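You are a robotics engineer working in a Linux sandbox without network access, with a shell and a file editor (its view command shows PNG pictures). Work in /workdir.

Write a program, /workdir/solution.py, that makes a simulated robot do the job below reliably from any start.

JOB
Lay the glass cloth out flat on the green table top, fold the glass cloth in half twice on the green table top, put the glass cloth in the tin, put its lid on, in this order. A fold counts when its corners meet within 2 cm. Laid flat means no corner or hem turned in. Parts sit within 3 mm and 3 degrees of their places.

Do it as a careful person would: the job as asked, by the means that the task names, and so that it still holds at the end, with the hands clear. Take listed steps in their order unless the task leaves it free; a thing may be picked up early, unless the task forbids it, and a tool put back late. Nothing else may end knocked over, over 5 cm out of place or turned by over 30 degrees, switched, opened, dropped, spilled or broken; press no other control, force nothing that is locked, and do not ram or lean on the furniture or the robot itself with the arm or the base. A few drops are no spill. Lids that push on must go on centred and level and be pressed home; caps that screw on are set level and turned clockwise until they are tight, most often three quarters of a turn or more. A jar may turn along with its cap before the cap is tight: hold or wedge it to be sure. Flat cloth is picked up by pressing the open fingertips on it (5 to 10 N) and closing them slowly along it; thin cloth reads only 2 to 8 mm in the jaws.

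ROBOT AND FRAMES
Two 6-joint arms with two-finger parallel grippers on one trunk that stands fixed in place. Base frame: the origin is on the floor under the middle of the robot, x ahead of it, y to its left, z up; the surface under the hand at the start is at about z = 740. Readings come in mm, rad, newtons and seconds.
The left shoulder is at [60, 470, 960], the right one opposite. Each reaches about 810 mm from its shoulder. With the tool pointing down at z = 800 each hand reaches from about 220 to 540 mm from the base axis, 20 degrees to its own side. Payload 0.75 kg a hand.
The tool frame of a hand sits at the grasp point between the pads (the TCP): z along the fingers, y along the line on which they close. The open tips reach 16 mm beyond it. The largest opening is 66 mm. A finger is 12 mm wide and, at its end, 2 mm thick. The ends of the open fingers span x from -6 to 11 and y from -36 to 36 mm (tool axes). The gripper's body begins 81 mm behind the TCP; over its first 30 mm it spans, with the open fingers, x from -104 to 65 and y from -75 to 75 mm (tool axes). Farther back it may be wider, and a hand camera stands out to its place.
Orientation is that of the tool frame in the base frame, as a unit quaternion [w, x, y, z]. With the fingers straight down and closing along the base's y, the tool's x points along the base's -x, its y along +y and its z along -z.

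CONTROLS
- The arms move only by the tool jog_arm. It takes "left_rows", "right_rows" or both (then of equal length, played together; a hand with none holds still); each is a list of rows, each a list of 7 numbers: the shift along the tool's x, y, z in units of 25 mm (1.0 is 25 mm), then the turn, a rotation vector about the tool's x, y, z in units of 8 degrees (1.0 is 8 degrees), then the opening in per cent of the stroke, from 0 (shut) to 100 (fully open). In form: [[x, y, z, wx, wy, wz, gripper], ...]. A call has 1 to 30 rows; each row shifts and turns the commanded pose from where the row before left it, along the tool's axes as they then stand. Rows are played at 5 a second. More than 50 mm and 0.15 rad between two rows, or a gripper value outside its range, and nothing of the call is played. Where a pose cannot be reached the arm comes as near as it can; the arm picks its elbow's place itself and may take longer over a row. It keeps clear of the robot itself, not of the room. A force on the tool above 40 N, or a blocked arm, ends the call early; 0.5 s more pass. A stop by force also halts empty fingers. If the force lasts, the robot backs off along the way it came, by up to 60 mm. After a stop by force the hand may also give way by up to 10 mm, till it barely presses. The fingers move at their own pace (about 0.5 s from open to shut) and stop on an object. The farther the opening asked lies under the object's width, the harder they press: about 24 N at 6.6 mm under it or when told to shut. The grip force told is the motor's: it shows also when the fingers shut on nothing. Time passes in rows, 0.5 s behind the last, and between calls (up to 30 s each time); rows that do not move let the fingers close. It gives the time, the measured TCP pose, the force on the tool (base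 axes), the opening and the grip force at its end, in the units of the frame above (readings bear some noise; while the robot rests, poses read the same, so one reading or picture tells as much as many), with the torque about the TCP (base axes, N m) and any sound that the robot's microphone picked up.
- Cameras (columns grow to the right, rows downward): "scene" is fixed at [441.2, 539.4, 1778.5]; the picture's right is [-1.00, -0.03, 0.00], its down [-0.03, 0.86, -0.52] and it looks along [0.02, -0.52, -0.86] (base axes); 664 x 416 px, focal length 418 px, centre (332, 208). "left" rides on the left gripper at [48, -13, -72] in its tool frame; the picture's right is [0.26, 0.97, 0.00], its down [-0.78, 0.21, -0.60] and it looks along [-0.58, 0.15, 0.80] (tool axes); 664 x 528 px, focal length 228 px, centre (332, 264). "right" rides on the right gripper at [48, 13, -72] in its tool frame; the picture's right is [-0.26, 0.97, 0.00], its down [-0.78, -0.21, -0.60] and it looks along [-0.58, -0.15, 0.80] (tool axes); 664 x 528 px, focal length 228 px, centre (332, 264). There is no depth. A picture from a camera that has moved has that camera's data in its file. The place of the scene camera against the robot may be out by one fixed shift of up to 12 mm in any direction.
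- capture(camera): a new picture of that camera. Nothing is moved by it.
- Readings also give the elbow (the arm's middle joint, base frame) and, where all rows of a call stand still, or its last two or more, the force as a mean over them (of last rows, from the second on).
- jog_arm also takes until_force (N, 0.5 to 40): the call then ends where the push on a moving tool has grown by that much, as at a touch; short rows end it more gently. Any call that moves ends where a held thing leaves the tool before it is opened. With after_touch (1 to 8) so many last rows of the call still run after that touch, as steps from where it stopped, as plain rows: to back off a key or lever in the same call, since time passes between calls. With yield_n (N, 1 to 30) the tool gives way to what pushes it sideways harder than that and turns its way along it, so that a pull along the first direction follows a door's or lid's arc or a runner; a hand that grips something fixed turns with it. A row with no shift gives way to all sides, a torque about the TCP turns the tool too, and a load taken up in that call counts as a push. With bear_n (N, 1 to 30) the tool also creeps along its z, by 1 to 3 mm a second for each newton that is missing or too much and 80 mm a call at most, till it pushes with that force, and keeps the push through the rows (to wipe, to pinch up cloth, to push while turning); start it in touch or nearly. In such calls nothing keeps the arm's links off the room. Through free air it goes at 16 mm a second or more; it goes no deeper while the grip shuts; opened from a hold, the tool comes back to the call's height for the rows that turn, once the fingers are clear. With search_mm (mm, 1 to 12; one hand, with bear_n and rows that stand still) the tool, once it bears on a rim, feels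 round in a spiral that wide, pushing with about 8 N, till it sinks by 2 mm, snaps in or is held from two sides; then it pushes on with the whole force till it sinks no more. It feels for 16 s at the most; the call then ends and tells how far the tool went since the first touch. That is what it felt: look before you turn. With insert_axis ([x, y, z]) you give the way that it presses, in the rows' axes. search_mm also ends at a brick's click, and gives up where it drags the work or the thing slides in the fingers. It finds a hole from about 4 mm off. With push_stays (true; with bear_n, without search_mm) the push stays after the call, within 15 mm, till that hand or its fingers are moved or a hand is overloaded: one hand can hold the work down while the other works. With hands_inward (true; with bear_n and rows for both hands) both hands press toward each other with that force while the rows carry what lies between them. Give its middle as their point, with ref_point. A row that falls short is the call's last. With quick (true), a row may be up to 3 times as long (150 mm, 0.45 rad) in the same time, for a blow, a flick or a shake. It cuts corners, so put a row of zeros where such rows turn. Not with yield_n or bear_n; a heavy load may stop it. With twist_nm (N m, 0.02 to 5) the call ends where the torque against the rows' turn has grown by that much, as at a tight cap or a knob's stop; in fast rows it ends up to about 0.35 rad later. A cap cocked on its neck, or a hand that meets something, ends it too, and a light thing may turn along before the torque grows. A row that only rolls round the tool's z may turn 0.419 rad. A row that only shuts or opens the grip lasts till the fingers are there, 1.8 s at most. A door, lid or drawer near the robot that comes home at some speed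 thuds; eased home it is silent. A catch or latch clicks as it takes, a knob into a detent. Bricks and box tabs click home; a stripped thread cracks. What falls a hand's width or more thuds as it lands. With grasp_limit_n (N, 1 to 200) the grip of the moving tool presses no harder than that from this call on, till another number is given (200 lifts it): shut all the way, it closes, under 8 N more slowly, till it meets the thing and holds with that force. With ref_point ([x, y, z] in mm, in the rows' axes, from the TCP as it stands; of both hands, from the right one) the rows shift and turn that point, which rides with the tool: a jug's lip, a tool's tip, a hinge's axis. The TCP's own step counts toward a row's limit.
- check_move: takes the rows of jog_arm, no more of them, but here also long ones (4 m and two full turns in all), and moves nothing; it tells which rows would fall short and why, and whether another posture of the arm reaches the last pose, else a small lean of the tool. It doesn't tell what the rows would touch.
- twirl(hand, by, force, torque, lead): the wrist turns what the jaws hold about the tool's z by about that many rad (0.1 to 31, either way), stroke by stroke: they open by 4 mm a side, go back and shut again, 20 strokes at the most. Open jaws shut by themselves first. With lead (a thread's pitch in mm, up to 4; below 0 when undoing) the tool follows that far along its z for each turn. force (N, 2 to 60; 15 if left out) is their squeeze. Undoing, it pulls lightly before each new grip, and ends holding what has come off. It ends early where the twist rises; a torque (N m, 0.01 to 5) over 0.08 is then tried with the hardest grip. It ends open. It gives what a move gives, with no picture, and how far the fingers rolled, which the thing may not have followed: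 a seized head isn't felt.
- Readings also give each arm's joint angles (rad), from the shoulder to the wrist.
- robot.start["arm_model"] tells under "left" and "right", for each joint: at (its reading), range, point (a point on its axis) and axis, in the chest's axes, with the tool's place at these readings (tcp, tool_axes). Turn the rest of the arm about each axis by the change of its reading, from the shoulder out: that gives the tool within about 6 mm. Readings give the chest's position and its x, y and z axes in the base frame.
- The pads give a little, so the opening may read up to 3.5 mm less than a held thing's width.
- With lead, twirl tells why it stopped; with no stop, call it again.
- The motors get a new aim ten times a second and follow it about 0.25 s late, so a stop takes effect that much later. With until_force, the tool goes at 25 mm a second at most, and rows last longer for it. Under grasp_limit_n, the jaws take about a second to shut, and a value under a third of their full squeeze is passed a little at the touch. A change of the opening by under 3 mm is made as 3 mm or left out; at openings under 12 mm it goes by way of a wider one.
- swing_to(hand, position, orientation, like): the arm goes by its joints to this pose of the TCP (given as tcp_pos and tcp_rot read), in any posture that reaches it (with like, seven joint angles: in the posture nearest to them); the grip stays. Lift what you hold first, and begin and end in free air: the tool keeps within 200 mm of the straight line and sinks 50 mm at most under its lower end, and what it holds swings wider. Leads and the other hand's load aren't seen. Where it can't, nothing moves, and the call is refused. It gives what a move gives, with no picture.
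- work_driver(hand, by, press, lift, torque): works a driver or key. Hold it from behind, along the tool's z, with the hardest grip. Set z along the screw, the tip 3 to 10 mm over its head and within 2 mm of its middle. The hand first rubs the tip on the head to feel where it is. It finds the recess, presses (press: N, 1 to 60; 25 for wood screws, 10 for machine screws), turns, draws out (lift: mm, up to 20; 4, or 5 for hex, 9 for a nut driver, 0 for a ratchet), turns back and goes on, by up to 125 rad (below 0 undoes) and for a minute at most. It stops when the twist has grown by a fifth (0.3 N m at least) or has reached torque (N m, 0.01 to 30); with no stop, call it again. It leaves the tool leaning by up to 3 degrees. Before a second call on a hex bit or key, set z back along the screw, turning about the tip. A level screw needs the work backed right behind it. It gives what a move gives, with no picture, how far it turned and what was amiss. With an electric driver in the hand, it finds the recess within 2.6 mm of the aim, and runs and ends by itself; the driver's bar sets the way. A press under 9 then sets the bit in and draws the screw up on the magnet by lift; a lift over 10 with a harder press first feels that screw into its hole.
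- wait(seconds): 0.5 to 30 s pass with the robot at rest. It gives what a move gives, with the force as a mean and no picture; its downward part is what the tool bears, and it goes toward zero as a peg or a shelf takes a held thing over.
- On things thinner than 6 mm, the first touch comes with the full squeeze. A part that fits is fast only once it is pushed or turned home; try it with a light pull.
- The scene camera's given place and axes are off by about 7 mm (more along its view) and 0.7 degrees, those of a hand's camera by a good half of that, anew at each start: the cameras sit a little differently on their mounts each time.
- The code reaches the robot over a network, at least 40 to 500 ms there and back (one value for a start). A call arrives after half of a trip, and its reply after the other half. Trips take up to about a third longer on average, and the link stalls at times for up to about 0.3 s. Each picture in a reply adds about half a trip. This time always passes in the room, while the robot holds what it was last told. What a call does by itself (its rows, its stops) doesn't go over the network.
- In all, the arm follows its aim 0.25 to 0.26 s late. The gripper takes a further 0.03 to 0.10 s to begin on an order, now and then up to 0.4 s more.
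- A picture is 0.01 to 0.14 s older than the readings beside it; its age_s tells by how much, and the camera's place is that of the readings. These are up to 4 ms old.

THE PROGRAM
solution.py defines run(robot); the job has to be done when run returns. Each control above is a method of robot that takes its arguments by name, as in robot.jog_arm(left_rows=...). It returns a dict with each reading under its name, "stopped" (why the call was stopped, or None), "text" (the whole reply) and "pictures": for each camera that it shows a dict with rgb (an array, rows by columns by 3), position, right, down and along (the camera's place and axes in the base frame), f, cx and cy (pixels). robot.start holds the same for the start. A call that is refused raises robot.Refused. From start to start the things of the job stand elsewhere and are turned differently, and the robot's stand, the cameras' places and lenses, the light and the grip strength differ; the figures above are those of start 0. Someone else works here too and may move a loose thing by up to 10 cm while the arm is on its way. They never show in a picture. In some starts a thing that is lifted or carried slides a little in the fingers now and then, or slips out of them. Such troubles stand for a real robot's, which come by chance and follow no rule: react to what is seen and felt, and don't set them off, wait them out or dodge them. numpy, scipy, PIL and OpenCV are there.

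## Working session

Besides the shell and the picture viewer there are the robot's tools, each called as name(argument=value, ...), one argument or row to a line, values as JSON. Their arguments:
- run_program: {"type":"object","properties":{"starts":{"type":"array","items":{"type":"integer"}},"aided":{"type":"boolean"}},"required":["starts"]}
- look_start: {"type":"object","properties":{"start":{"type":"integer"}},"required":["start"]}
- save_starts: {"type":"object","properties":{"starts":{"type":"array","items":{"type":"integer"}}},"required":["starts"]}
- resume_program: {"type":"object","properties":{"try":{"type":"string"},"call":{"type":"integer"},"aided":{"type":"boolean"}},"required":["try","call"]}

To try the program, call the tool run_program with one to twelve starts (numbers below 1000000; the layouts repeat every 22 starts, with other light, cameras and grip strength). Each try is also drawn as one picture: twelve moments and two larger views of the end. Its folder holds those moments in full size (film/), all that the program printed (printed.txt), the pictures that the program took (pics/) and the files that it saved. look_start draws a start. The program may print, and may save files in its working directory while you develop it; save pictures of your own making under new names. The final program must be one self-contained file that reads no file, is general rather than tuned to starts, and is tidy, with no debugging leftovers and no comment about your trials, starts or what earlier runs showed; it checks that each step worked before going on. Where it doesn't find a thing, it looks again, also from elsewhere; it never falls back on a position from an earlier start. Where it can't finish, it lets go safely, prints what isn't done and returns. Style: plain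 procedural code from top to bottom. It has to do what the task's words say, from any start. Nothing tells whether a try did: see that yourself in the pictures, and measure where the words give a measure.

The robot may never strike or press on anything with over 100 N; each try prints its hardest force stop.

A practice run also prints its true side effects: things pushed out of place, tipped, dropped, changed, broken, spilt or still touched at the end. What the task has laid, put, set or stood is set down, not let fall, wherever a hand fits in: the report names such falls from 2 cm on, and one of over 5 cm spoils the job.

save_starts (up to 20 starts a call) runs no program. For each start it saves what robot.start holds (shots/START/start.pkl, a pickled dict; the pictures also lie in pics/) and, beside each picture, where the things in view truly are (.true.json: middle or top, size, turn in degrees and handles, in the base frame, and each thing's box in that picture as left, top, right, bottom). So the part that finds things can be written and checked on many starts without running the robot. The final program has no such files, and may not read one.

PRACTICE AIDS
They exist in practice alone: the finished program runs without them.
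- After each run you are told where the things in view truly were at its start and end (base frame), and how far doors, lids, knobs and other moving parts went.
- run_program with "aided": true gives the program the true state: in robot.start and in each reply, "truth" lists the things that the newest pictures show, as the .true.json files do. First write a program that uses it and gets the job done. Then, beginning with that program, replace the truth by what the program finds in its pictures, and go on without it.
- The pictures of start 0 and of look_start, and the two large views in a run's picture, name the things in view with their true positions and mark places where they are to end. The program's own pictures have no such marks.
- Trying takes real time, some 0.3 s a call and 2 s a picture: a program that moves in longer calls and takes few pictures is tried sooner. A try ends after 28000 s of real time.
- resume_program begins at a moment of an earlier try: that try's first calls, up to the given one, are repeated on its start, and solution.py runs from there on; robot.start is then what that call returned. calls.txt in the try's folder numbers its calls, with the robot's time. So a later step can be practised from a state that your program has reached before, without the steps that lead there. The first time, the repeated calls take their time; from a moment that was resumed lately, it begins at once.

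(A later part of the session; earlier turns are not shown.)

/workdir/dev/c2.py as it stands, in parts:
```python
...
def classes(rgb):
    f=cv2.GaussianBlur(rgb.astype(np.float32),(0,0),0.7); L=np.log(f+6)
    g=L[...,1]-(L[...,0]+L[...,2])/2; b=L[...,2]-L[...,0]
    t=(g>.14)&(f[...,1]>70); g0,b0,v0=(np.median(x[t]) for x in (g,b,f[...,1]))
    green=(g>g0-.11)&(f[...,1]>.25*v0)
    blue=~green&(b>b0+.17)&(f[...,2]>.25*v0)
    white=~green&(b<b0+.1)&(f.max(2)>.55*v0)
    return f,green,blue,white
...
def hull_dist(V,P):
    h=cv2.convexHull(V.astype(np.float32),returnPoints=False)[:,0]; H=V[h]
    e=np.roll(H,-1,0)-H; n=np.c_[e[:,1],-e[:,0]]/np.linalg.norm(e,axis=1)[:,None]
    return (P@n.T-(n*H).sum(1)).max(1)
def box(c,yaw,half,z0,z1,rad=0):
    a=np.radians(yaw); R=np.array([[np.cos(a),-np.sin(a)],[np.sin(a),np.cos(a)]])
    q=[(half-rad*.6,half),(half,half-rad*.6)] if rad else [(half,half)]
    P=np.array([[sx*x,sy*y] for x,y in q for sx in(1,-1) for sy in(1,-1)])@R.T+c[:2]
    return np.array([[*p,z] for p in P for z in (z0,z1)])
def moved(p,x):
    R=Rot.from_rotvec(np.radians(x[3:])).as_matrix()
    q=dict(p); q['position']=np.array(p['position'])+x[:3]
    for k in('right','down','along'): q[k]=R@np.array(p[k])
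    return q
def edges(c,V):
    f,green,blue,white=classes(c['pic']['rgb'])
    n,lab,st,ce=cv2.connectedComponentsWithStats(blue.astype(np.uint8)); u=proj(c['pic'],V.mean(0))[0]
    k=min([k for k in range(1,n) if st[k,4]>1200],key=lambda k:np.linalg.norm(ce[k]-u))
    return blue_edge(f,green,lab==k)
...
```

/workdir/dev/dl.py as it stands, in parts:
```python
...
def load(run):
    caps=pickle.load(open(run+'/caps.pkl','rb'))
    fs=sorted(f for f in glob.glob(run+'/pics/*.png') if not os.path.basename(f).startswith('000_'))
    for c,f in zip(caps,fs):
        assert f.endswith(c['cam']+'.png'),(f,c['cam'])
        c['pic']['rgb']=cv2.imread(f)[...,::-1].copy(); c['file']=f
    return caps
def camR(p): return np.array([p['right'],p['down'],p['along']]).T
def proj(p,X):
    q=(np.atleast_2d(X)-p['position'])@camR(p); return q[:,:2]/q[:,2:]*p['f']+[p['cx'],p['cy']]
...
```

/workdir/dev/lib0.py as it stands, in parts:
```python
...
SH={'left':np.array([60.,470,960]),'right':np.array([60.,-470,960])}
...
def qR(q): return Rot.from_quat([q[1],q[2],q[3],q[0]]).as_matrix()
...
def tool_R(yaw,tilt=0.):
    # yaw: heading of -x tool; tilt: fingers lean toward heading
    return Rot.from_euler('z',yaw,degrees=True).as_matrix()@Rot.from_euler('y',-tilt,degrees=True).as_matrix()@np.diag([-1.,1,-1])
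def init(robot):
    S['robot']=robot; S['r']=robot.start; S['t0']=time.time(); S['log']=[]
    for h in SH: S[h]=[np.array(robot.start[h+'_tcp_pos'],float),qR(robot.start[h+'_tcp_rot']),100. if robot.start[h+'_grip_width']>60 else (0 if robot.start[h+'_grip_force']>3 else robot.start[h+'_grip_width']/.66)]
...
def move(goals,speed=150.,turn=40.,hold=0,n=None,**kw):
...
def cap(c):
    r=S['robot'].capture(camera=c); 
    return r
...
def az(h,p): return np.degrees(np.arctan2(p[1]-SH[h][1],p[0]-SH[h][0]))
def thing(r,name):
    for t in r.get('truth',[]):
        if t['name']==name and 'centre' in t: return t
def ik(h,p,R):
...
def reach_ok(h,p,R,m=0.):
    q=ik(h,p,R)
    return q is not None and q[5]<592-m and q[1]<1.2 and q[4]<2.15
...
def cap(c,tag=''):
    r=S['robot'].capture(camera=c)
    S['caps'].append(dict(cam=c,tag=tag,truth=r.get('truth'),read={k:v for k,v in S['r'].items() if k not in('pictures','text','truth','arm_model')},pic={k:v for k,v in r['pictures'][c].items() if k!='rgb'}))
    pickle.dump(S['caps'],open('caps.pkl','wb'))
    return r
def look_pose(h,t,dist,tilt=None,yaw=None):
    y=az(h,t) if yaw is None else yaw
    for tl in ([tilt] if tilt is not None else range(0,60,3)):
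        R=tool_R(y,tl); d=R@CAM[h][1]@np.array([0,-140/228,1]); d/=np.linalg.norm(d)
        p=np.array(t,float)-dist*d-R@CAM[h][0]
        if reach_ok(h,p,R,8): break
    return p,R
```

View /workdir/view/c.png

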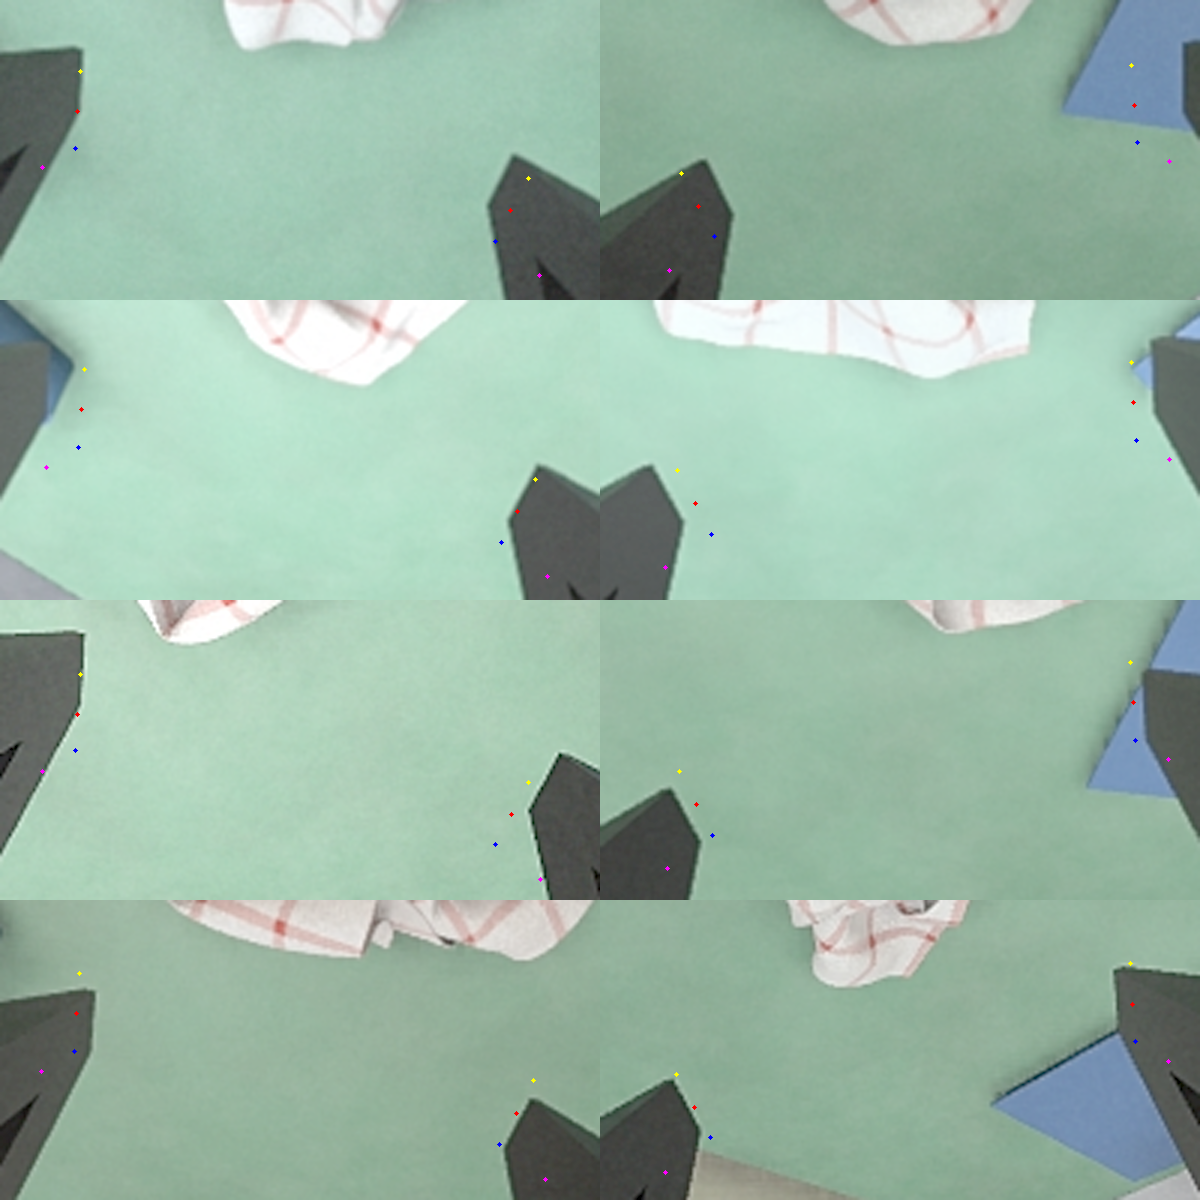

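```bash
cd /workdir; cat > dev/e4.py <<'E'
def run(robot):
    init(robot)
    lid=thing(robot.start,'tin lid'); tin=thing(robot.start,'tin')
    k=np.array(lid['centre']); t=np.array(tin['centre'])
    for d,tl,dy in ((400,0,0),(300,0,60),(300,0,-60),(400,20,0),(330,35,30),(330,35,-30),(280,0,0)):
        move({'left':(*look_pose('left',k,d,tl,az('left',k)+dy),100),'right':(*look_pose('right',t,d,tl,az('right',t)+dy),100)},speed=250,hold=1)
        cap('left','lid'); cap('right','tin')
    for h,o,T,own in (('left','right',t,'tin'),('right','left',k,'lid')):
        move({o:([200,SH[o][1]*1.2,1100],tool_R(0,20),100)},speed=250)
        for d,tl,dy in ((450,50,0),(420,40,0),(450,50,20)):
            p,R=look_pose(h,T,d,tl,az(h,T)+dy)
            if reach_ok(h,p,R):
                move({h:([300,SH[h][1]*.3,1050],None,100)},speed=250) if d==450 and dy==0 else 0
                move({h:(p,R,100)},speed=250,hold=1); cap(h,own)
E
cat dev/lib0.py dev/e4.py > solution.py
cat > dev/c4.py <<'E'
from c2 import *
import sys
sys.path.insert(0,'/workdir/dev'); from lib0 import ik,qR
def tips(c):
    h=c['cam']; p=np.array(c['read'][h+'_tcp_pos']); R=qR(c['read'][h+'_tcp_rot']); w=c['read'][h+'_grip_width']
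    f,green,blue,white=classes(c['pic']['rgb']); dark=cv2.morphologyEx((~(green|blue|white)).astype(np.uint8),cv2.MORPH_OPEN,np.ones((3,3)))
    dark=(f.max(2)<0.42*np.median(f[...,1][green]))&~blue
    out=[]
    U=proj(c['pic'],np.array([p+R@[7,y,16] for y in (w/2,-w/2)]))
    for u,o in zip(U,U[::-1]):
        x0,y0=(u-30).astype(int); win=dark[y0:y0+61,x0:x0+61].astype(np.uint8); n,lab,st,_=cv2.connectedComponentsWithStats(win)
        ys,xs=np.nonzero(lab==1+np.argmax(st[1:,4])); k=np.argmax(.6*np.sign(o[0]-u[0])*xs-ys); out.append([xs[k]+x0+.5,ys[k]+y0+.5])
    out=np.array(out)
    X=np.array([p+R@[7,y,16] for y in (w/2,-w/2)])
    r=least_squares(lambda x:(proj(c['pic'],X-R@x)-out).ravel(),np.zeros(3))
    return r.x,abs(r.fun).max()
if __name__=='__main__':
  np.set_printoptions(suppress=True,linewidth=200)
  A={'left':[],'right':[]}
  for s in range(22):
    C=load(glob.glob(f'/workdir/runs/00[56]_start{s}')[0])
    for h in A:
        m=np.array([tips(c)[0] for c in C if c['cam']==h]); A[h].append(np.r_[np.median(m,0),np.ptp(m,axis=0)])
  for h in A: print(h,np.round(np.mean(A[h],0),1),np.round(np.std(A[h],0),1),np.round(np.max(A[h],0),1))
E
python3 dev/c4.py
```

```text
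left [-2.   0.2  1.9  2.2  1.5  2.6] [3.7 2.4 3.4 2.7 2.1 3.4] [ 5.2  4.4  8.5 10.3  7.7 12.9]
right [-3.  -0.9  1.   4.2  1.3  3.2] [3.2 2.8 4.1 4.6 1.4 3.8] [ 4.4  5.2  8.7 16.7  5.8 15.4]
```

run_program(
  starts=[1,6,8],
  aided=true,
)

```text
start 1: the program ran to its end; ended at 41 s after 35 calls; force stops 0; side effects: none; picture: runs/007_start1/film.png
truly, at the start (base frame, mm): glass cloth middle [470.0, -3.0, 761.0], its own corners [[381.0, 41.0, 741.0], [388.0, -84.0, 741.0], [502.0, -14.0, 804.0], [493.0, 113.0, 742.0]], 22% lying open; green table top top [570.0, -35.0, 740.0], turned 90.0 degrees; tin top [410.0, -380.0, 744.0], turned -90.0 degrees; tin lid middle [396.0, 251.0, 757.0], turned 18.0 degrees; tin middle [410.0, -380.0, 765.0], turned -90.0 degrees
truly, at the end (base frame, mm): glass cloth middle [470.0, -3.0, 761.0], its own corners [[381.0, 41.0, 741.0], [388.0, -84.0, 741.0], [502.0, -14.0, 804.0], [493.0, 113.0, 742.0]], 22% lying open; green table top top [570.0, -35.0, 740.0], turned 90.0 degrees; tin top [410.0, -380.0, 744.0], turned -90.0 degrees; tin lid middle [396.0, 251.0, 757.0], turned 18.0 degrees; tube sleeve middle [363.0, 575.0, 775.0], turned -90.0 degrees; tube sleeve middle [363.0, 529.0, 775.0], turned -90.0 degrees; tube sleeve middle [363.0, 621.0, 775.0], turned -90.0 degrees; tube sleeve middle [411.0, 575.0, 775.0], turned -90.0 degrees; tube sleeve middle [411.0, 529.0, 775.0], turned -90.0 degrees; tube sleeve middle [411.0, 621.0, 775.0], turned -90.0 degrees; red sample tube middle [459.0, 575.0, 785.0], turned -90.0 degrees; blue sample tube middle [459.0, 529.0, 785.0], turned -90.0 degrees; yellow sample tube middle [459.0, 621.0, 785.0], turned -90.0 degrees; centrifuge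 tube rack middle [435.0, 575.0, 755.0], turned -90.0 degrees; red sample tube middle [507.0, 575.0, 785.0], turned -90.0 degrees; yellow sample tube middle [507.0, 529.0, 785.0], turned -90.0 degrees

start 6: the program ran to its end; ended at 39 s after 35 calls; force stops 0; side effects: none; picture: runs/007_start6/film.png
truly, at the start (base frame, mm): glass cloth middle [465.0, -1.0, 764.0], its own corners [[409.0, 48.0, 749.0], [372.0, -93.0, 741.0], [538.0, -2.0, 747.0], [461.0, 72.0, 741.0]], 22% lying open; green table top top [570.0, -35.0, 740.0], turned 90.0 degrees; tin top [410.0, -380.0, 744.0], turned -90.0 degrees; tin lid middle [450.0, 277.0, 757.0], turned -157.0 degrees; tin middle [410.0, -380.0, 765.0], turned -90.0 degrees
truly, at the end (base frame, mm): glass cloth middle [465.0, -1.0, 764.0], its own corners [[409.0, 48.0, 749.0], [372.0, -93.0, 741.0], [538.0, -2.0, 747.0], [461.0, 72.0, 741.0]], 22% lying open; green table top top [570.0, -35.0, 740.0], turned 90.0 degrees; tin top [410.0, -380.0, 744.0], turned -90.0 degrees; tin lid middle [450.0, 277.0, 757.0], turned -157.0 degrees; tube sleeve middle [363.0, 575.0, 775.0], turned -90.0 degrees; tube sleeve middle [363.0, 529.0, 775.0], turned -90.0 degrees; tube sleeve middle [363.0, 621.0, 775.0], turned -90.0 degrees; tube sleeve middle [411.0, 575.0, 775.0], turned -90.0 degrees; tube sleeve middle [411.0, 529.0, 775.0], turned -90.0 degrees; tube sleeve middle [411.0, 621.0, 775.0], turned -90.0 degrees; red sample tube middle [459.0, 575.0, 785.0], turned -90.0 degrees; blue sample tube middle [459.0, 529.0, 785.0], turned -90.0 degrees; yellow sample tube middle [459.0, 621.0, 785.0], turned -90.0 degrees; centrifuge tube rack middle [435.0, 575.0, 755.0], turned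 -90.0 degrees; red sample tube middle [507.0, 575.0, 785.0], turned -90.0 degrees; yellow sample tube middle [507.0, 529.0, 785.0], turned -90.0 degrees

start 8: the program ran to its end; ended at 37 s after 35 calls; force stops 0; side effects: none; picture: runs/007_start8/film.png
truly, at the start (base frame, mm): glass cloth middle [520.0, 64.0, 762.0], its own corners [[435.0, 89.0, 741.0], [452.0, -42.0, 741.0], [561.0, 74.0, 803.0], [539.0, 202.0, 741.0]], 21% lying open; green table top top [570.0, 65.0, 740.0], turned 90.0 degrees; tin top [410.0, -280.0, 744.0], turned -90.0 degrees; tin lid middle [465.0, 334.0, 757.0], turned 6.0 degrees; tin middle [410.0, -280.0, 765.0], turned -90.0 degrees
truly, at the end (base frame, mm): glass cloth middle [520.0, 64.0, 762.0], its own corners [[435.0, 89.0, 741.0], [452.0, -42.0, 741.0], [561.0, 74.0, 803.0], [539.0, 202.0, 741.0]], 21% lying open; green table top top [570.0, 65.0, 740.0], turned 90.0 degrees; tin top [410.0, -280.0, 744.0], turned -90.0 degrees; tin lid middle [465.0, 334.0, 757.0], turned 6.0 degrees; tube sleeve middle [363.0, 629.0, 775.0], turned -90.0 degrees; tube sleeve middle [411.0, 629.0, 775.0], turned -90.0 degrees; tube sleeve middle [411.0, 675.0, 775.0], turned -90.0 degrees; blue sample tube middle [459.0, 629.0, 785.0], turned -90.0 degrees; tube sleeve middle [411.0, 721.0, 775.0], turned -90.0 degrees; red sample tube middle [459.0, 675.0, 785.0], turned -90.0 degrees; tin middle [410.0, -280.0, 765.0], turned -90.0 degrees; centrifuge tube rack middle [435.0, 675.0, 755.0], turned -90.0 degrees; yellow sample tube middle [459.0, 721.0, 785.0], turned -90.0 degrees; yellow sample tube middle [507.0, 629.0, 785.0], turned -90.0 degrees; red sample tube middle [507.0, 675.0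, 785.0], turned -90.0 degrees
```

```bash
cd /workdir/dev; cat > c4.py <<'E'
from c2 import *
import sys
sys.path.insert(0,'/workdir/dev'); from lib0 import ik,qR
TX=6
def tips(c):
    h=c['cam']; p=np.array(c['read'][h+'_tcp_pos']); R=qR(c['read'][h+'_tcp_rot']); w=c['read'][h+'_grip_width']
    f,green,blue,white=classes(c['pic']['rgb']); V=f.max(2)
    out=[]
    X=np.array([p+R@[TX,y,16] for y in (w/2+.5,-w/2-.5)])
    U=proj(c['pic'],X)
    for u,o in zip(U,U[::-1]):
        x0,y0=(u-32).astype(int); v=V[y0:y0+65,x0:x0+65]
        lo,hi=np.percentile(v,[6,65])
        win=(v<(lo+hi)/2).astype(np.uint8); n,lab,st,_=cv2.connectedComponentsWithStats(win)
        if n<2 or lo>.6*hi: return None
        m=lab==1+np.argmax(st[1:,4])
        ys,xs=np.nonzero(m); k=np.argmax(.6*np.sign(o[0]-u[0])*xs-ys); out.append([xs[k]+x0+.5,ys[k]+y0+.5])
        if min(xs[k],ys[k],64-xs[k])<3: return None
    out=np.array(out)
    r=least_squares(lambda x:(proj(c['pic'],X-R@x)-out).ravel(),np.zeros(3))
    return r.x if abs(r.fun).max()<2 else None
def mount(C,h):
    m=[tips(c) for c in C if c['cam']==h]; m=np.array([x for x in m if x is not None]); return m
if __name__=='__main__':
  np.set_printoptions(suppress=True,linewidth=200)
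  A={'left':[],'right':[]}
  for s in range(22):
    C=load(glob.glob(f'/workdir/runs/00[56]_start{s}')[0])
    for h in A:
        m=mount(C,h); A[h].append(np.r_[np.median(m,0),np.ptp(m,axis=0),len(m)])
  for h in A: print(h,np.round(np.mean(A[h],0),1),np.round(np.std(A[h],0),1),np.round(np.max(A[h],0),1))
  for s in (1,6,8):
    C=load(f'/workdir/runs/007_start{s}'); T={t['name']:t for t in json.load(open(f'/workdir/shots/{s}/pics/000_scene.true.json'))['things']}
    for h in ('left','right')[:2 if s!=8 else 1]:
      mo=np.median(mount(C,h),0); print(s,h,np.round(mo,1))
      for c in C:
        if c['cam']!=h: continue
        t=T['tin lid' if c['tag']=='lid' else 'tin']
        V=box(t['centre'],t['yaw'],114,749,752) if c['tag']=='lid' else box(t['centre'],t['yaw'],113,740,790,6)
        tcp=np.array(c['read'][h+'_tcp_pos']); R=qR(c['read'][h+'_tcp_rot']); c['pic']['position']=c['pic']['position']+R@mo
        P=edges(c,V)
        r=least_squares(lambda x:np.r_[hull_dist(proj(moved(c['pic'],x),V),P),x[:3]/60],np.zeros(6),loss='soft_l1',f_scale=.5)
        x=r.x; d=x[:3]+Rot.from_rotvec(np.radians(x[3:])).apply(tcp-c['pic']['position'])-(tcp-c['pic']['position'])
        q=ik(h,tcp,R); Z=Rot.from_euler('z',-q[0])
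        fa=Rot.from_euler('ZY',[q[0],q[2]+q[1]-np.pi/2]).apply([1,0,0]); a6=np.cross(fa,R[:,2]); a6/=np.linalg.norm(a6)
        print('   q',np.round(np.degrees(q[:5])).astype(int),'d %3.0f %3.0f %3.0f r %4.1f %4.1f %4.1f'%(*Z.apply(d),*Z.apply(x[3:])),'wrist',np.round(np.linalg.solve(np.c_[fa,a6,R[:,2]],x[3:]),1))
E
python3 c4.py
```

```text
left [-2.5 -0.  -0.2  0.5  0.4  0.7  2.5] [3.7 2.3 3.8 0.3 0.3 0.5 0.6] [4.9 4.1 6.6 1.3 1.1 1.8 3. ]
right [-2.8 -0.5 -1.2  0.7  0.2  0.5  1.9] [3.2 2.9 4.1 0.7 0.2 0.5 0.7] [4.7 5.6 6.6 2.  0.7 1.7 3. ]
1 left [-0.4  1.3 -7. ]
   q [-32  12  71   0  98] d  -4  -0   3 r -4.9  0.1  2.2 wrist [-5.   0.1 -2.8]
   q [-30  11  91   0  78] d  -2  -3   3 r -4.5  0.1  3.6 wrist [-4.6  0.1 -2.7]
   q [-35  12  89  -1  79] d  -2   1   3 r -4.8  0.5  3.5 wrist [-4.9  0.5 -2.6]
   q [-31 -24 114  -2  69] d  -2  -3   2 r -5.3  0.2  2.6 wrist [-4.3  0.2 -2.7]
   q [-65 -23 135  38  55] d  -9  -3  -6 r -4.2 -0.8  4.2 wrist [-3.8  0.8 -2.9]
   q [  1 -20 134 -39  56] d   7   3   7 r -5.2  1.3  3.8 wrist [-5.1  0.2 -2.2]
   q [-32  14  90  -1  76] d  -3  -1   3 r -4.6  0.2  3.8 wrist [-4.7  0.2 -2.7]
   q [-67  26  75   0  29] d -24 -11 -19 r -0.4 -2.5  2.7 wrist [ 3.7 -2.5 -5.3]
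   q [-84  37  57  37  49] d -22   1  -1 r -5.6 -1.0  2.8 wrist [-3.6  0.6 -3.3]
1 right [-3.3 -6.3  1.9]
   q [14  3 80  1 97] d  -3   2   1 r  2.6 -0.5 -1.9 wrist [ 2.7 -0.5  2.2]
   q [16  5 96  0 78] d  -2   1   1 r  2.8 -0.5 -2.7 wrist [ 2.8 -0.5  2.1]
   q [11  3 99  0 77] d  -1   4   1 r  2.6 -0.4 -2.7 wrist [ 2.6 -0.5  2.1]
   q [ 12 -32 118   1  73] d -14   9   0 r  2.3 -1.9 -2.4 wrist [ 1.5 -2.   2.5]
   q [-25 -27 137  38  62] d   5  -8   8 r  2.8  0.8 -2.5 wrist [ 2.6 -0.2  1.8]
   q [ 53 -30 140 -37  61] d  -5   8  -4 r  2.6 -1.4 -2.9 wrist [ 2.2 -0.   2.6]
   q [13  7 99  0 74] d  -2   2   1 r  2.8 -0.5 -2.8 wrist [ 2.9 -0.6  2. ]
   q [ 65   5 108   0  17] d  -4  -2   4 r  3.8 -1.1 -3.0 wrist [ 0.5 -1.1  4.4]
   q [65 19 79  0 43] d  -3  -1   6 r  3.9 -1.0 -2.6 wrist [ 2.  -1.   2.9]
   q [44 16 94 50 41] d  -1  -6   7 r  3.8 -0.1 -2.9 wrist [ 3.6 -1.2  1.3]
6 left [-6.2 -0.9  1.6]
   q [-25  19  60  -1 102] d   1   3   1 r  4.5  1.2 -0.5 wrist [4.6 1.2 1.3]
   q [-23  17  82  -1  81] d   1  -0   1 r  4.7  1.0 -2.1 wrist [4.7 1.1 1.3]
   q [-28  19  79  -1  82] d   2   5   1 r  4.6  0.9 -2.0 wrist [4.6 1.  1.4]
   q [-24 -17 109  -2  68] d   1   4  -1 r  4.7  1.0 -1.6 wrist [4.2 1.  1.5]
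   q [-54 -17 130  38  52] d   8   3   6 r  4.2  0.8 -2.7 wrist [4.  0.1 1.5]
   q [  4 -14 129 -40  53] d  -6  -1  -8 r  4.2  0.6 -3.9 wrist [4.7 1.6 1.2]
   q [-25  20  81  -1  79] d   1   2   1 r  4.7  1.0 -2.2 wrist [4.8 1.  1.3]
   q [-67  26  75   0  29] d  -8 -11  -4 r  5.5  0.5 -2.2 wrist [4.  0.5 2.1]
   q [-84  37  57  37  49] d   2 -26 -10 r  7.9  0.8 -0.1 wrist [7.8 1.  0.1]
6 right [-1.6 -0.7  4.3]
   q [14  3 81  0 97] d  -0  -2   1 r -5.3 -1.1 -3.9 wrist [-5.3 -1.1  3.3]
   q [16  5 96  0 78] d   0  -3   1 r -5.3 -0.9 -2.3 wrist [-5.5 -0.9  3.4]
   q [11  4 99  1 78] d   0  -0   1 r -5.0 -1.2 -2.1 wrist [-5.1 -1.3  3.3]
   q [ 13 -31 118   1  73] d  -0  -4   1 r -3.5 -1.1 -3.3 wrist [-4.6 -1.1  3.2]
   q [-26 -27 137  38  63] d -11 -12  -5 r -4.3  1.7 -1.2 wrist [-5.3 -0.3  3.5]
   q [ 53 -30 140 -37  62] d  10   4   9 r -3.8 -3.4 -0.0 wrist [-5.3 -1.9  3.6]
   q [13  7 98  1 75] d  -1  -2   1 r -4.9 -1.0 -2.0 wrist [-5.1 -1.   3.3]
   q [62 13 98  0 20] d   1  17  -1 r -1.2 -0.7  0.1 wrist [-2.1 -0.7  1.1]
   q [62 29 63  0 49] d   2  11  -1 r -2.1 -0.7 -2.2 wrist [-4.1 -0.7  3. ]
   q [43 24 82 45 42] d  -5  10 -10 r -2.5  1.9 -1.1 wrist [-4.9  0.1  3.8]
8 left [-4.8  0.7  5.2]
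   q [-18  17  63  -1 100] d  -3   2   2 r -2.9  2.9 -2.5 wrist [-3.   2.9  2. ]
   q [-16  16  84  -1  80] d  -2  -1   2 r -3.0  3.3 -1.4 wrist [-3.1  3.4  1.9]
   q [-20  18  81  -1  82] d  -3   4   2 r -3.3  2.4 -1.4 wrist [-3.3  2.5  1.9]
   q [-17 -18 110  -1  68] d  -3   1  -3 r -2.2  2.6 -1.6 wrist [-2.7  2.6  1.7]
   q [-47 -18 131  38  53] d -11  10  -7 r -1.1  3.8  1.8 wrist [-2.7  3.7  1.6]
   q [ 12 -15 130 -40  54] d   6  -3   5 r -3.5  0.7 -1.5 wrist [-3.9  2.3  2.2]
   q [-17  19  82  -1  79] d  -3   2   2 r -3.0  2.7 -1.3 wrist [-3.1  2.7  1.9]
   q [-64  10 100  -2  20] d -17  13  -7 r -0.2  2.5  0.4 wrist [ 0.8  2.5 -1.2]
   q [-64  26  67  -1  48] d -16   4 -13 r  0.9  1.9 -0.2 wrist [0.8 1.9 0.1]
   q [-84  20  87  47  42] d  -8 -17 -25 r  4.4  4.3  6.0 wrist [ 4.2  8.1 -2.3]
```

```bash
cd /workdir/dev; cat > c5.py <<'E'
from c4 import *
from lib0 import SH
def axes(h,p,R):
    q=ik(h,p,R); w=p-200*R[:,2]; t=np.array([-np.sin(q[0]),np.cos(q[0]),0])
    fa=Rot.from_euler('ZY',[q[0],q[2]+q[1]-np.pi/2]).apply([1,0,0]); a6=np.cross(fa,R[:,2]); a6/=np.linalg.norm(a6)
    return [(np.array([0,0,1.]),SH[h]),(t,SH[h]),(t,w-300*fa),(fa,w),(a6,w),(R[:,2],w)]
def warp(ax,x):
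    A=np.eye(3); b=np.zeros(3)
    for (a,o),d in list(zip(ax,x))[::-1]:
        E=Rot.from_rotvec(np.radians(d)*a).as_matrix(); A=E@A; b=E@(b-o)+o
    return A,b
def wpic(p,A,b):
    q=dict(p); q['position']=A@p['position']+b
    for k in('right','down','along'): q[k]=A@np.array(p[k])
    return q
np.set_printoptions(suppress=True,linewidth=200)
for s in (1,6,8):
    C=load(f'/workdir/runs/007_start{s}'); T={t['name']:t for t in json.load(open(f'/workdir/shots/{s}/pics/000_scene.true.json'))['things']}
    for h in ('left','right'):
      mo=np.median(mount(C,h),0)-[-2.6,0,0]; D=[]
      for c in C:
        if c['cam']!=h: continue
        t=T['tin lid' if c['tag']=='lid' else 'tin']
        V=box(t['centre'],t['yaw'],114,749,752) if c['tag']=='lid' else box(t['centre'],t['yaw'],113,740,790,6)
        tcp=np.array(c['read'][h+'_tcp_pos']); R=qR(c['read'][h+'_tcp_rot']); c['pic']['position']=c['pic']['position']+R@mo
        D.append((c['pic'],V,edges(c,V)[::5],axes(h,tcp,R),tcp,R))
      def res(x,D): return [hull_dist(proj(wpic(dict(p,position=p['position']+R@x[6:9]),*warp(ax,x)),V),P) for p,V,P,ax,tcp,R in D]
      r=least_squares(lambda x:np.concatenate(res(x,D[:7])+[x[6:]*.1]),np.zeros(9),loss='soft_l1',f_scale=.5)
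      A,b=warp(D[0][3],r.x)
      print(s,h,np.round(r.x,1),'tcp',np.round(A@D[0][4]+b-D[0][4],1),[round(float(np.median(abs(e))),1) for e in res(r.x,D)])
E
python3 c5.py
```

```text
1 left [ 1.7 -0.5  0.1 -4.3  0.5 -1.1 -1.3 -1.3  0.3] tcp [-3.8 -0.5  3.5] [0.2, 0.1, 0.2, 0.6, 0.3, 0.3, 0.2, 3.0, 2.5]
1 right [-0.9  0.7 -0.   2.6 -0.5  1.3 -0.8  0.3 -5.6] tcp [ 2.8  3.8 -4.3] [0.3, 0.2, 0.2, 0.4, 1.5, 0.5, 0.2, 7.6, 6.1, 8.9]
6 left [-1.7 -0.  -0.3  4.5  0.7 -0.1 -0.2  0.8  2.2] tcp [-0.6  2.9  2.4] [0.1, 0.4, 0.3, 0.4, 0.4, 0.7, 0.6, 0.3, 0.5]
6 right [ 2.1  0.7 -0.1 -5.1 -1.   5.5  0.7  0.8 -4.7] tcp [ 6.3 -2.6 -3.6] [0.2, 0.2, 0.3, 0.7, 1.0, 1.3, 0.2, 3.1, 1.7, 2.7]
8 left [ 1.5 -0.5 -0.7 -3.1  3.1  3.4 -1.9  2.4  6.2] tcp [-9.2  3.9  7.6] [0.4, 0.6, 0.8, 0.6, 2.0, 1.7, 0.4, 5.6, 3.1, 4.1]
8 right [-0.2  0.7 -0.3  0.1  0.3  1.6 -1.   0.3 -3. ] tcp [ 1.8 -0.5 -3.2] [0.1, 0.1, 0.1, 0.3, 1.2, 0.8, 0.2, 2.5, 3.2]
```

```bash
cd /workdir/dev; sed -n '1,/^np.set_print/p' c5.py > c6.py; cat >> c6.py <<'E'
for s in (1,6,8):
    C=load(f'/workdir/runs/007_start{s}'); T={t['name']:t for t in json.load(open(f'/workdir/shots/{s}/pics/000_scene.true.json'))['things']}
    for h in ('left','right'):
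      mo=np.median(mount(C,h),0)-[-2.6,0,-.7]; D=[]
      t=T['tin lid' if h=='left' else 'tin']
      def model(x): return box(np.array(t['centre'])+[x[9],x[10],0],t['yaw']+x[11],114+x[6],749+x[7]+x[8],752+x[7]) if h=='left' else box(t['centre'],t['yaw'],113+x[6],740+x[8],790+x[7],6+x[9])
      for c in [c for c in C if c['cam']==h][:7]:
        tcp=np.array(c['read'][h+'_tcp_pos']); R=qR(c['read'][h+'_tcp_rot']); c['pic']['position']=c['pic']['position']+R@mo
        D.append((c['pic'],edges(c,model(np.zeros(12)))[::5],axes(h,tcp,R),tcp,R))
      def res(x,D): 
        V=model(x); return [hull_dist(proj(moved(wpic(p,*warp(ax,x)),x[12+6*i:18+6*i]),V),P) for i,(p,P,ax,tcp,R) in enumerate(D)]
      r=least_squares(lambda x:np.concatenate(res(x,D)+[x[6:12]*.3,x[12:]*np.tile([1,1,1,4,4,4],7)]),np.zeros(54),loss='soft_l1',f_scale=.5,max_nfev=25)
      print(s,h,np.round(r.x[:12],1),[round(float(np.median(abs(e))),2) for e in res(r.x,D)])
E
time python3 c6.py
```

```text
1 left [ 1.9 -0.2 -0.  -4.5  0.5 -2.   0.2 -1.5  2.8 -0.3  0.1  1.1] [0.09, 0.06, 0.07, 0.07, 0.08, 0.08, 0.07]
1 right [-1.  -0.2  0.   2.6 -0.3  1.2 -0.8  1.3 28.9  2.3  0.  -0. ] [0.08, 0.07, 0.06, 0.13, 0.1, 0.1, 0.07]
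6 left [-1.9  0.2 -0.1  4.6  0.9  0.1 -0.2 -1.1  0.1 -5.1  1.  -0.6] [0.08, 0.06, 0.07, 0.06, 0.06, 0.08, 0.06]
6 right [ 2.5 -0.1  0.4 -5.3 -1.1  5.8 -0.6 -1.4 24.   2.3  0.  -0. ] [0.07, 0.07, 0.06, 0.08, 0.17, 0.15, 0.06]
8 left [  1.4  -0.2   0.1  -3.2   3.    2.8   0.3  -1.2   2.2 -10.3  -0.2   0.4] [0.07, 0.09, 0.07, 0.06, 0.05, 0.07, 0.07]
8 right [-0.1  0.1 -0.3  0.   0.5  1.7  0.4 -0.8 24.2  2.4  0.  -0. ] [0.07, 0.06, 0.06, 0.15, 0.09, 0.07, 0.08]
real	0m8.594s
user	0m13.882s
sys	0m0.148s
```

```bash
cd /workdir/dev
python3 - <<'E'
from dl import *
def back(p,u,z):
    d=camR(p)@[(u[0]-p['cx'])/p['f'],(u[1]-p['cy'])/p['f'],1]; return np.round(p['position']+d*(z-p['position'][2])/d[2])
P=lambda s:pickle.load(open(f'/workdir/shots/{s}/start.pkl','rb'))['pictures']['scene']
for z in (800,833):
  print(z,back(P(0),(424,62),z),back(P(0),(458,410),z),back(P(0),(595,222),z),back(P(2),(582,805-416),z),back(P(3),(808-664,700-416),z),back(P(9),(829-664,709-416),z))
E
```

```text
800 [ 163. -649.  800.] [178. 440. 800.] [-244.  -29.  800.] [132. 585. 800.] [ 174. -576.  800.] [ 191. -581.  800.]
833 [ 173. -609.  833.] [187. 443. 833.] [-221.  -10.  833.] [153. 603. 833.] [ 198. -591.  833.] [ 205. -604.  833.]
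```

```bash
cd /workdir; ls; ls dev; cat dev/lib0.py
```

```text
dev
pics
runs
shots
solution.py
start0
view
c1.py
c2.py
c3.py
c4.py
c5.py
c6.py
dl.py
e1.py
e2.py
e3.py
e4.py
lib0.py
m.py
summ.py
v1.py
import numpy as np, cv2, time, pickle
from scipy.spatial.transform import Rotation as Rot
SH={'left':np.array([60.,470,960]),'right':np.array([60.,-470,960])}
S={}
def qR(q): return Rot.from_quat([q[1],q[2],q[3],q[0]]).as_matrix()
def Rq(R):
    q=Rot.from_matrix(R).as_quat(); return [float(q[3]),float(q[0]),float(q[1]),float(q[2])]
def tool_R(yaw,tilt=0.):
    # yaw: heading of -x tool; tilt: fingers lean toward heading
    return Rot.from_euler('z',yaw,degrees=True).as_matrix()@Rot.from_euler('y',-tilt,degrees=True).as_matrix()@np.diag([-1.,1,-1])
def init(robot):
    S['robot']=robot; S['r']=robot.start; S['t0']=time.time(); S['log']=[]
    for h in SH: S[h]=[np.array(robot.start[h+'_tcp_pos'],float),qR(robot.start[h+'_tcp_rot']),100. if robot.start[h+'_grip_width']>60 else (0 if robot.start[h+'_grip_force']>3 else robot.start[h+'_grip_width']/.66)]
def pos(h): return np.array(S['r'][h+'_tcp_pos'],float)
def ori(h): return qR(S['r'][h+'_tcp_rot'])
def note(r,tag=''):
    S['r']=r
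    S['log'].append({k:v for k,v in r.items() if k!='pictures'})
def show(tag,hs=('left','right')):
    r=S['r']
    for h in hs:
        e=np.degrees(Rot.from_matrix(ori(h)@S[h][1].T).as_rotvec())
        print(f"{tag:14s} t={r['time']:.1f} w={time.time()-S['t0']:.0f} {h[0]} p={np.round(pos(h),1)} err={np.round(pos(h)-S[h][0],1)} rot={np.round(e,1)} F={r[h+'_force']} g={r[h+'_grip_width']}/{r[h+'_grip_force']} {r['stopped'] or ''}",flush=True)
def move(goals,speed=150.,turn=40.,hold=0,n=None,**kw):
    N=1
    G={}
    for h,(p,R,g) in goals.items():
        p=S[h][0] if p is None else np.array(p,float); R=S[h][1] if R is None else R; g=S[h][2] if g is None else g
        G[h]=(p,R,g)
        N=max(N,int(np.ceil(np.linalg.norm(p-S[h][0])/(speed/5))),int(np.ceil(np.degrees(Rot.from_matrix(S[h][1].T@R).magnitude())/(turn/5))))
    if n: N=n
    rows={}
    for h,(p,R,g) in G.items():
        p0,R0,g0=S[h]; rv=Rot.from_matrix(R0.T@R).as_rotvec()/N; d=(p-p0)/N; Rc=R0; rr=[]
        for i in range(N):
            rr.append([*(Rc.T@d/25),*(np.degrees(rv)/8),float(g0+(g-g0)*(i+1)/N)]); Rc=Rc@Rot.from_rotvec(rv).as_matrix()
        rr+=[[0,0,0,0,0,0,float(g)]]*hold
        rows[h+'_rows']=[[float(x) for x in r] for r in rr]; S[h]=[p,R,g]
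    for i in range(0,N+hold,30):
        r=S['robot'].jog_arm(**{k:v[i:i+30] for k,v in rows.items()},**kw); note(r)
        if r['stopped']: break
    return r
def cap(c):
    r=S['robot'].capture(camera=c); 
    return r
def cloth(r):
    for t in r.get('truth',[]) if not isinstance(r.get('truth'),dict) else r['truth']['things']:
        if t['name']=='glass cloth': return t
def az(h,p): return np.degrees(np.arctan2(p[1]-SH[h][1],p[0]-SH[h][0]))
def thing(r,name):
    for t in r.get('truth',[]):
        if t['name']==name and 'centre' in t: return t
def ik(h,p,R):
    w=np.array(p,float)-200*R[:,2]-SH[h]
    a=np.arctan2(w[1],w[0]); rad=np.hypot(w[0],w[1]); d=np.hypot(rad,w[2])
    if d>603: return None
    up=np.arctan2(w[2],rad)+np.arccos((d*d+305.9**2-300**2)/(2*d*305.9))
    q2=np.pi/2-up-0.196
    pitch=-np.arctan2(w[2]-305.9*np.sin(up),rad-305.9*np.cos(up))
    q4=pitch-q2+np.pi/2
    M=Rot.from_euler('ZY',[a,pitch]).as_matrix().T@R
    q6=np.arccos(np.clip(M[0,2],-1,1)); q5=np.arctan2(M[1,2],-M[2,2])
    return np.array([a,q2,q4,q5,q6,d])
def reach_ok(h,p,R,m=0.):
    q=ik(h,p,R)
    return q is not None and q[5]<592-m and q[1]<1.2 and q[4]<2.15
def min_tilt(h,p,yaw=None,lo=0):
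    y=az(h,p) if yaw is None else yaw
    for t in range(lo,91,3):
        if reach_ok(h,p,tool_R(y,t),8): return t
    return 60
def sync(h):
    S[h][0]=pos(h); S[h][1]=ori(h)
def tip2tcp(p,R): return np.array(p,float)-16*R[:,2]
def truth(tag):
    c=cloth(cap('scene')); oc=np.array(c['own_corners'])
    print(tag,'open',c['lies_open'],'top',c['top_z'],oc.astype(int).tolist(),'sides',np.round(np.linalg.norm(oc-np.roll(oc,1,0),axis=1)),flush=True)
    return oc
def pinch(h,p,R,op=60,look=True):
    p=np.array([p[0],p[1],741.])
    move({h:(tip2tcp(p+[0,0,70],R),R,op)},speed=200)
    move({h:(tip2tcp(p+[0,0,8],R),R,op)},speed=100)
    e=pos(h)-S[h][0]; e[2]=0
    move({h:(tip2tcp(p-e+[0,0,-16],R),R,op)},speed=50); show('press',[h])
    if look: cap(h)
    move({h:(None,None,0)},n=5,hold=1); show('closed',[h])
CAM={'left':(np.array([48,-13,-72.]),np.array([[.26,.97,0],[-.78,.21,-.6],[-.58,.15,.8]]).T),'right':(np.array([48,13,-72.]),np.array([[-.26,.97,0],[-.78,-.21,-.6],[-.58,-.15,.8]]).T)}
S['caps']=[]
def cap(c,tag=''):
    r=S['robot'].capture(camera=c)
    S['caps'].append(dict(cam=c,tag=tag,truth=r.get('truth'),read={k:v for k,v in S['r'].items() if k not in('pictures','text','truth','arm_model')},pic={k:v for k,v in r['pictures'][c].items() if k!='rgb'}))
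    pickle.dump(S['caps'],open('caps.pkl','wb'))
    return r
def look_pose(h,t,dist,tilt=None,yaw=None):
    y=az(h,t) if yaw is None else yaw
    for tl in ([tilt] if tilt is not None else range(0,60,3)):
        R=tool_R(y,tl); d=R@CAM[h][1]@np.array([0,-140/228,1]); d/=np.linalg.norm(d)
        p=np.array(t,float)-dist*d-R@CAM[h][0]
        if reach_ok(h,p,R,8): break
    return p,R
```

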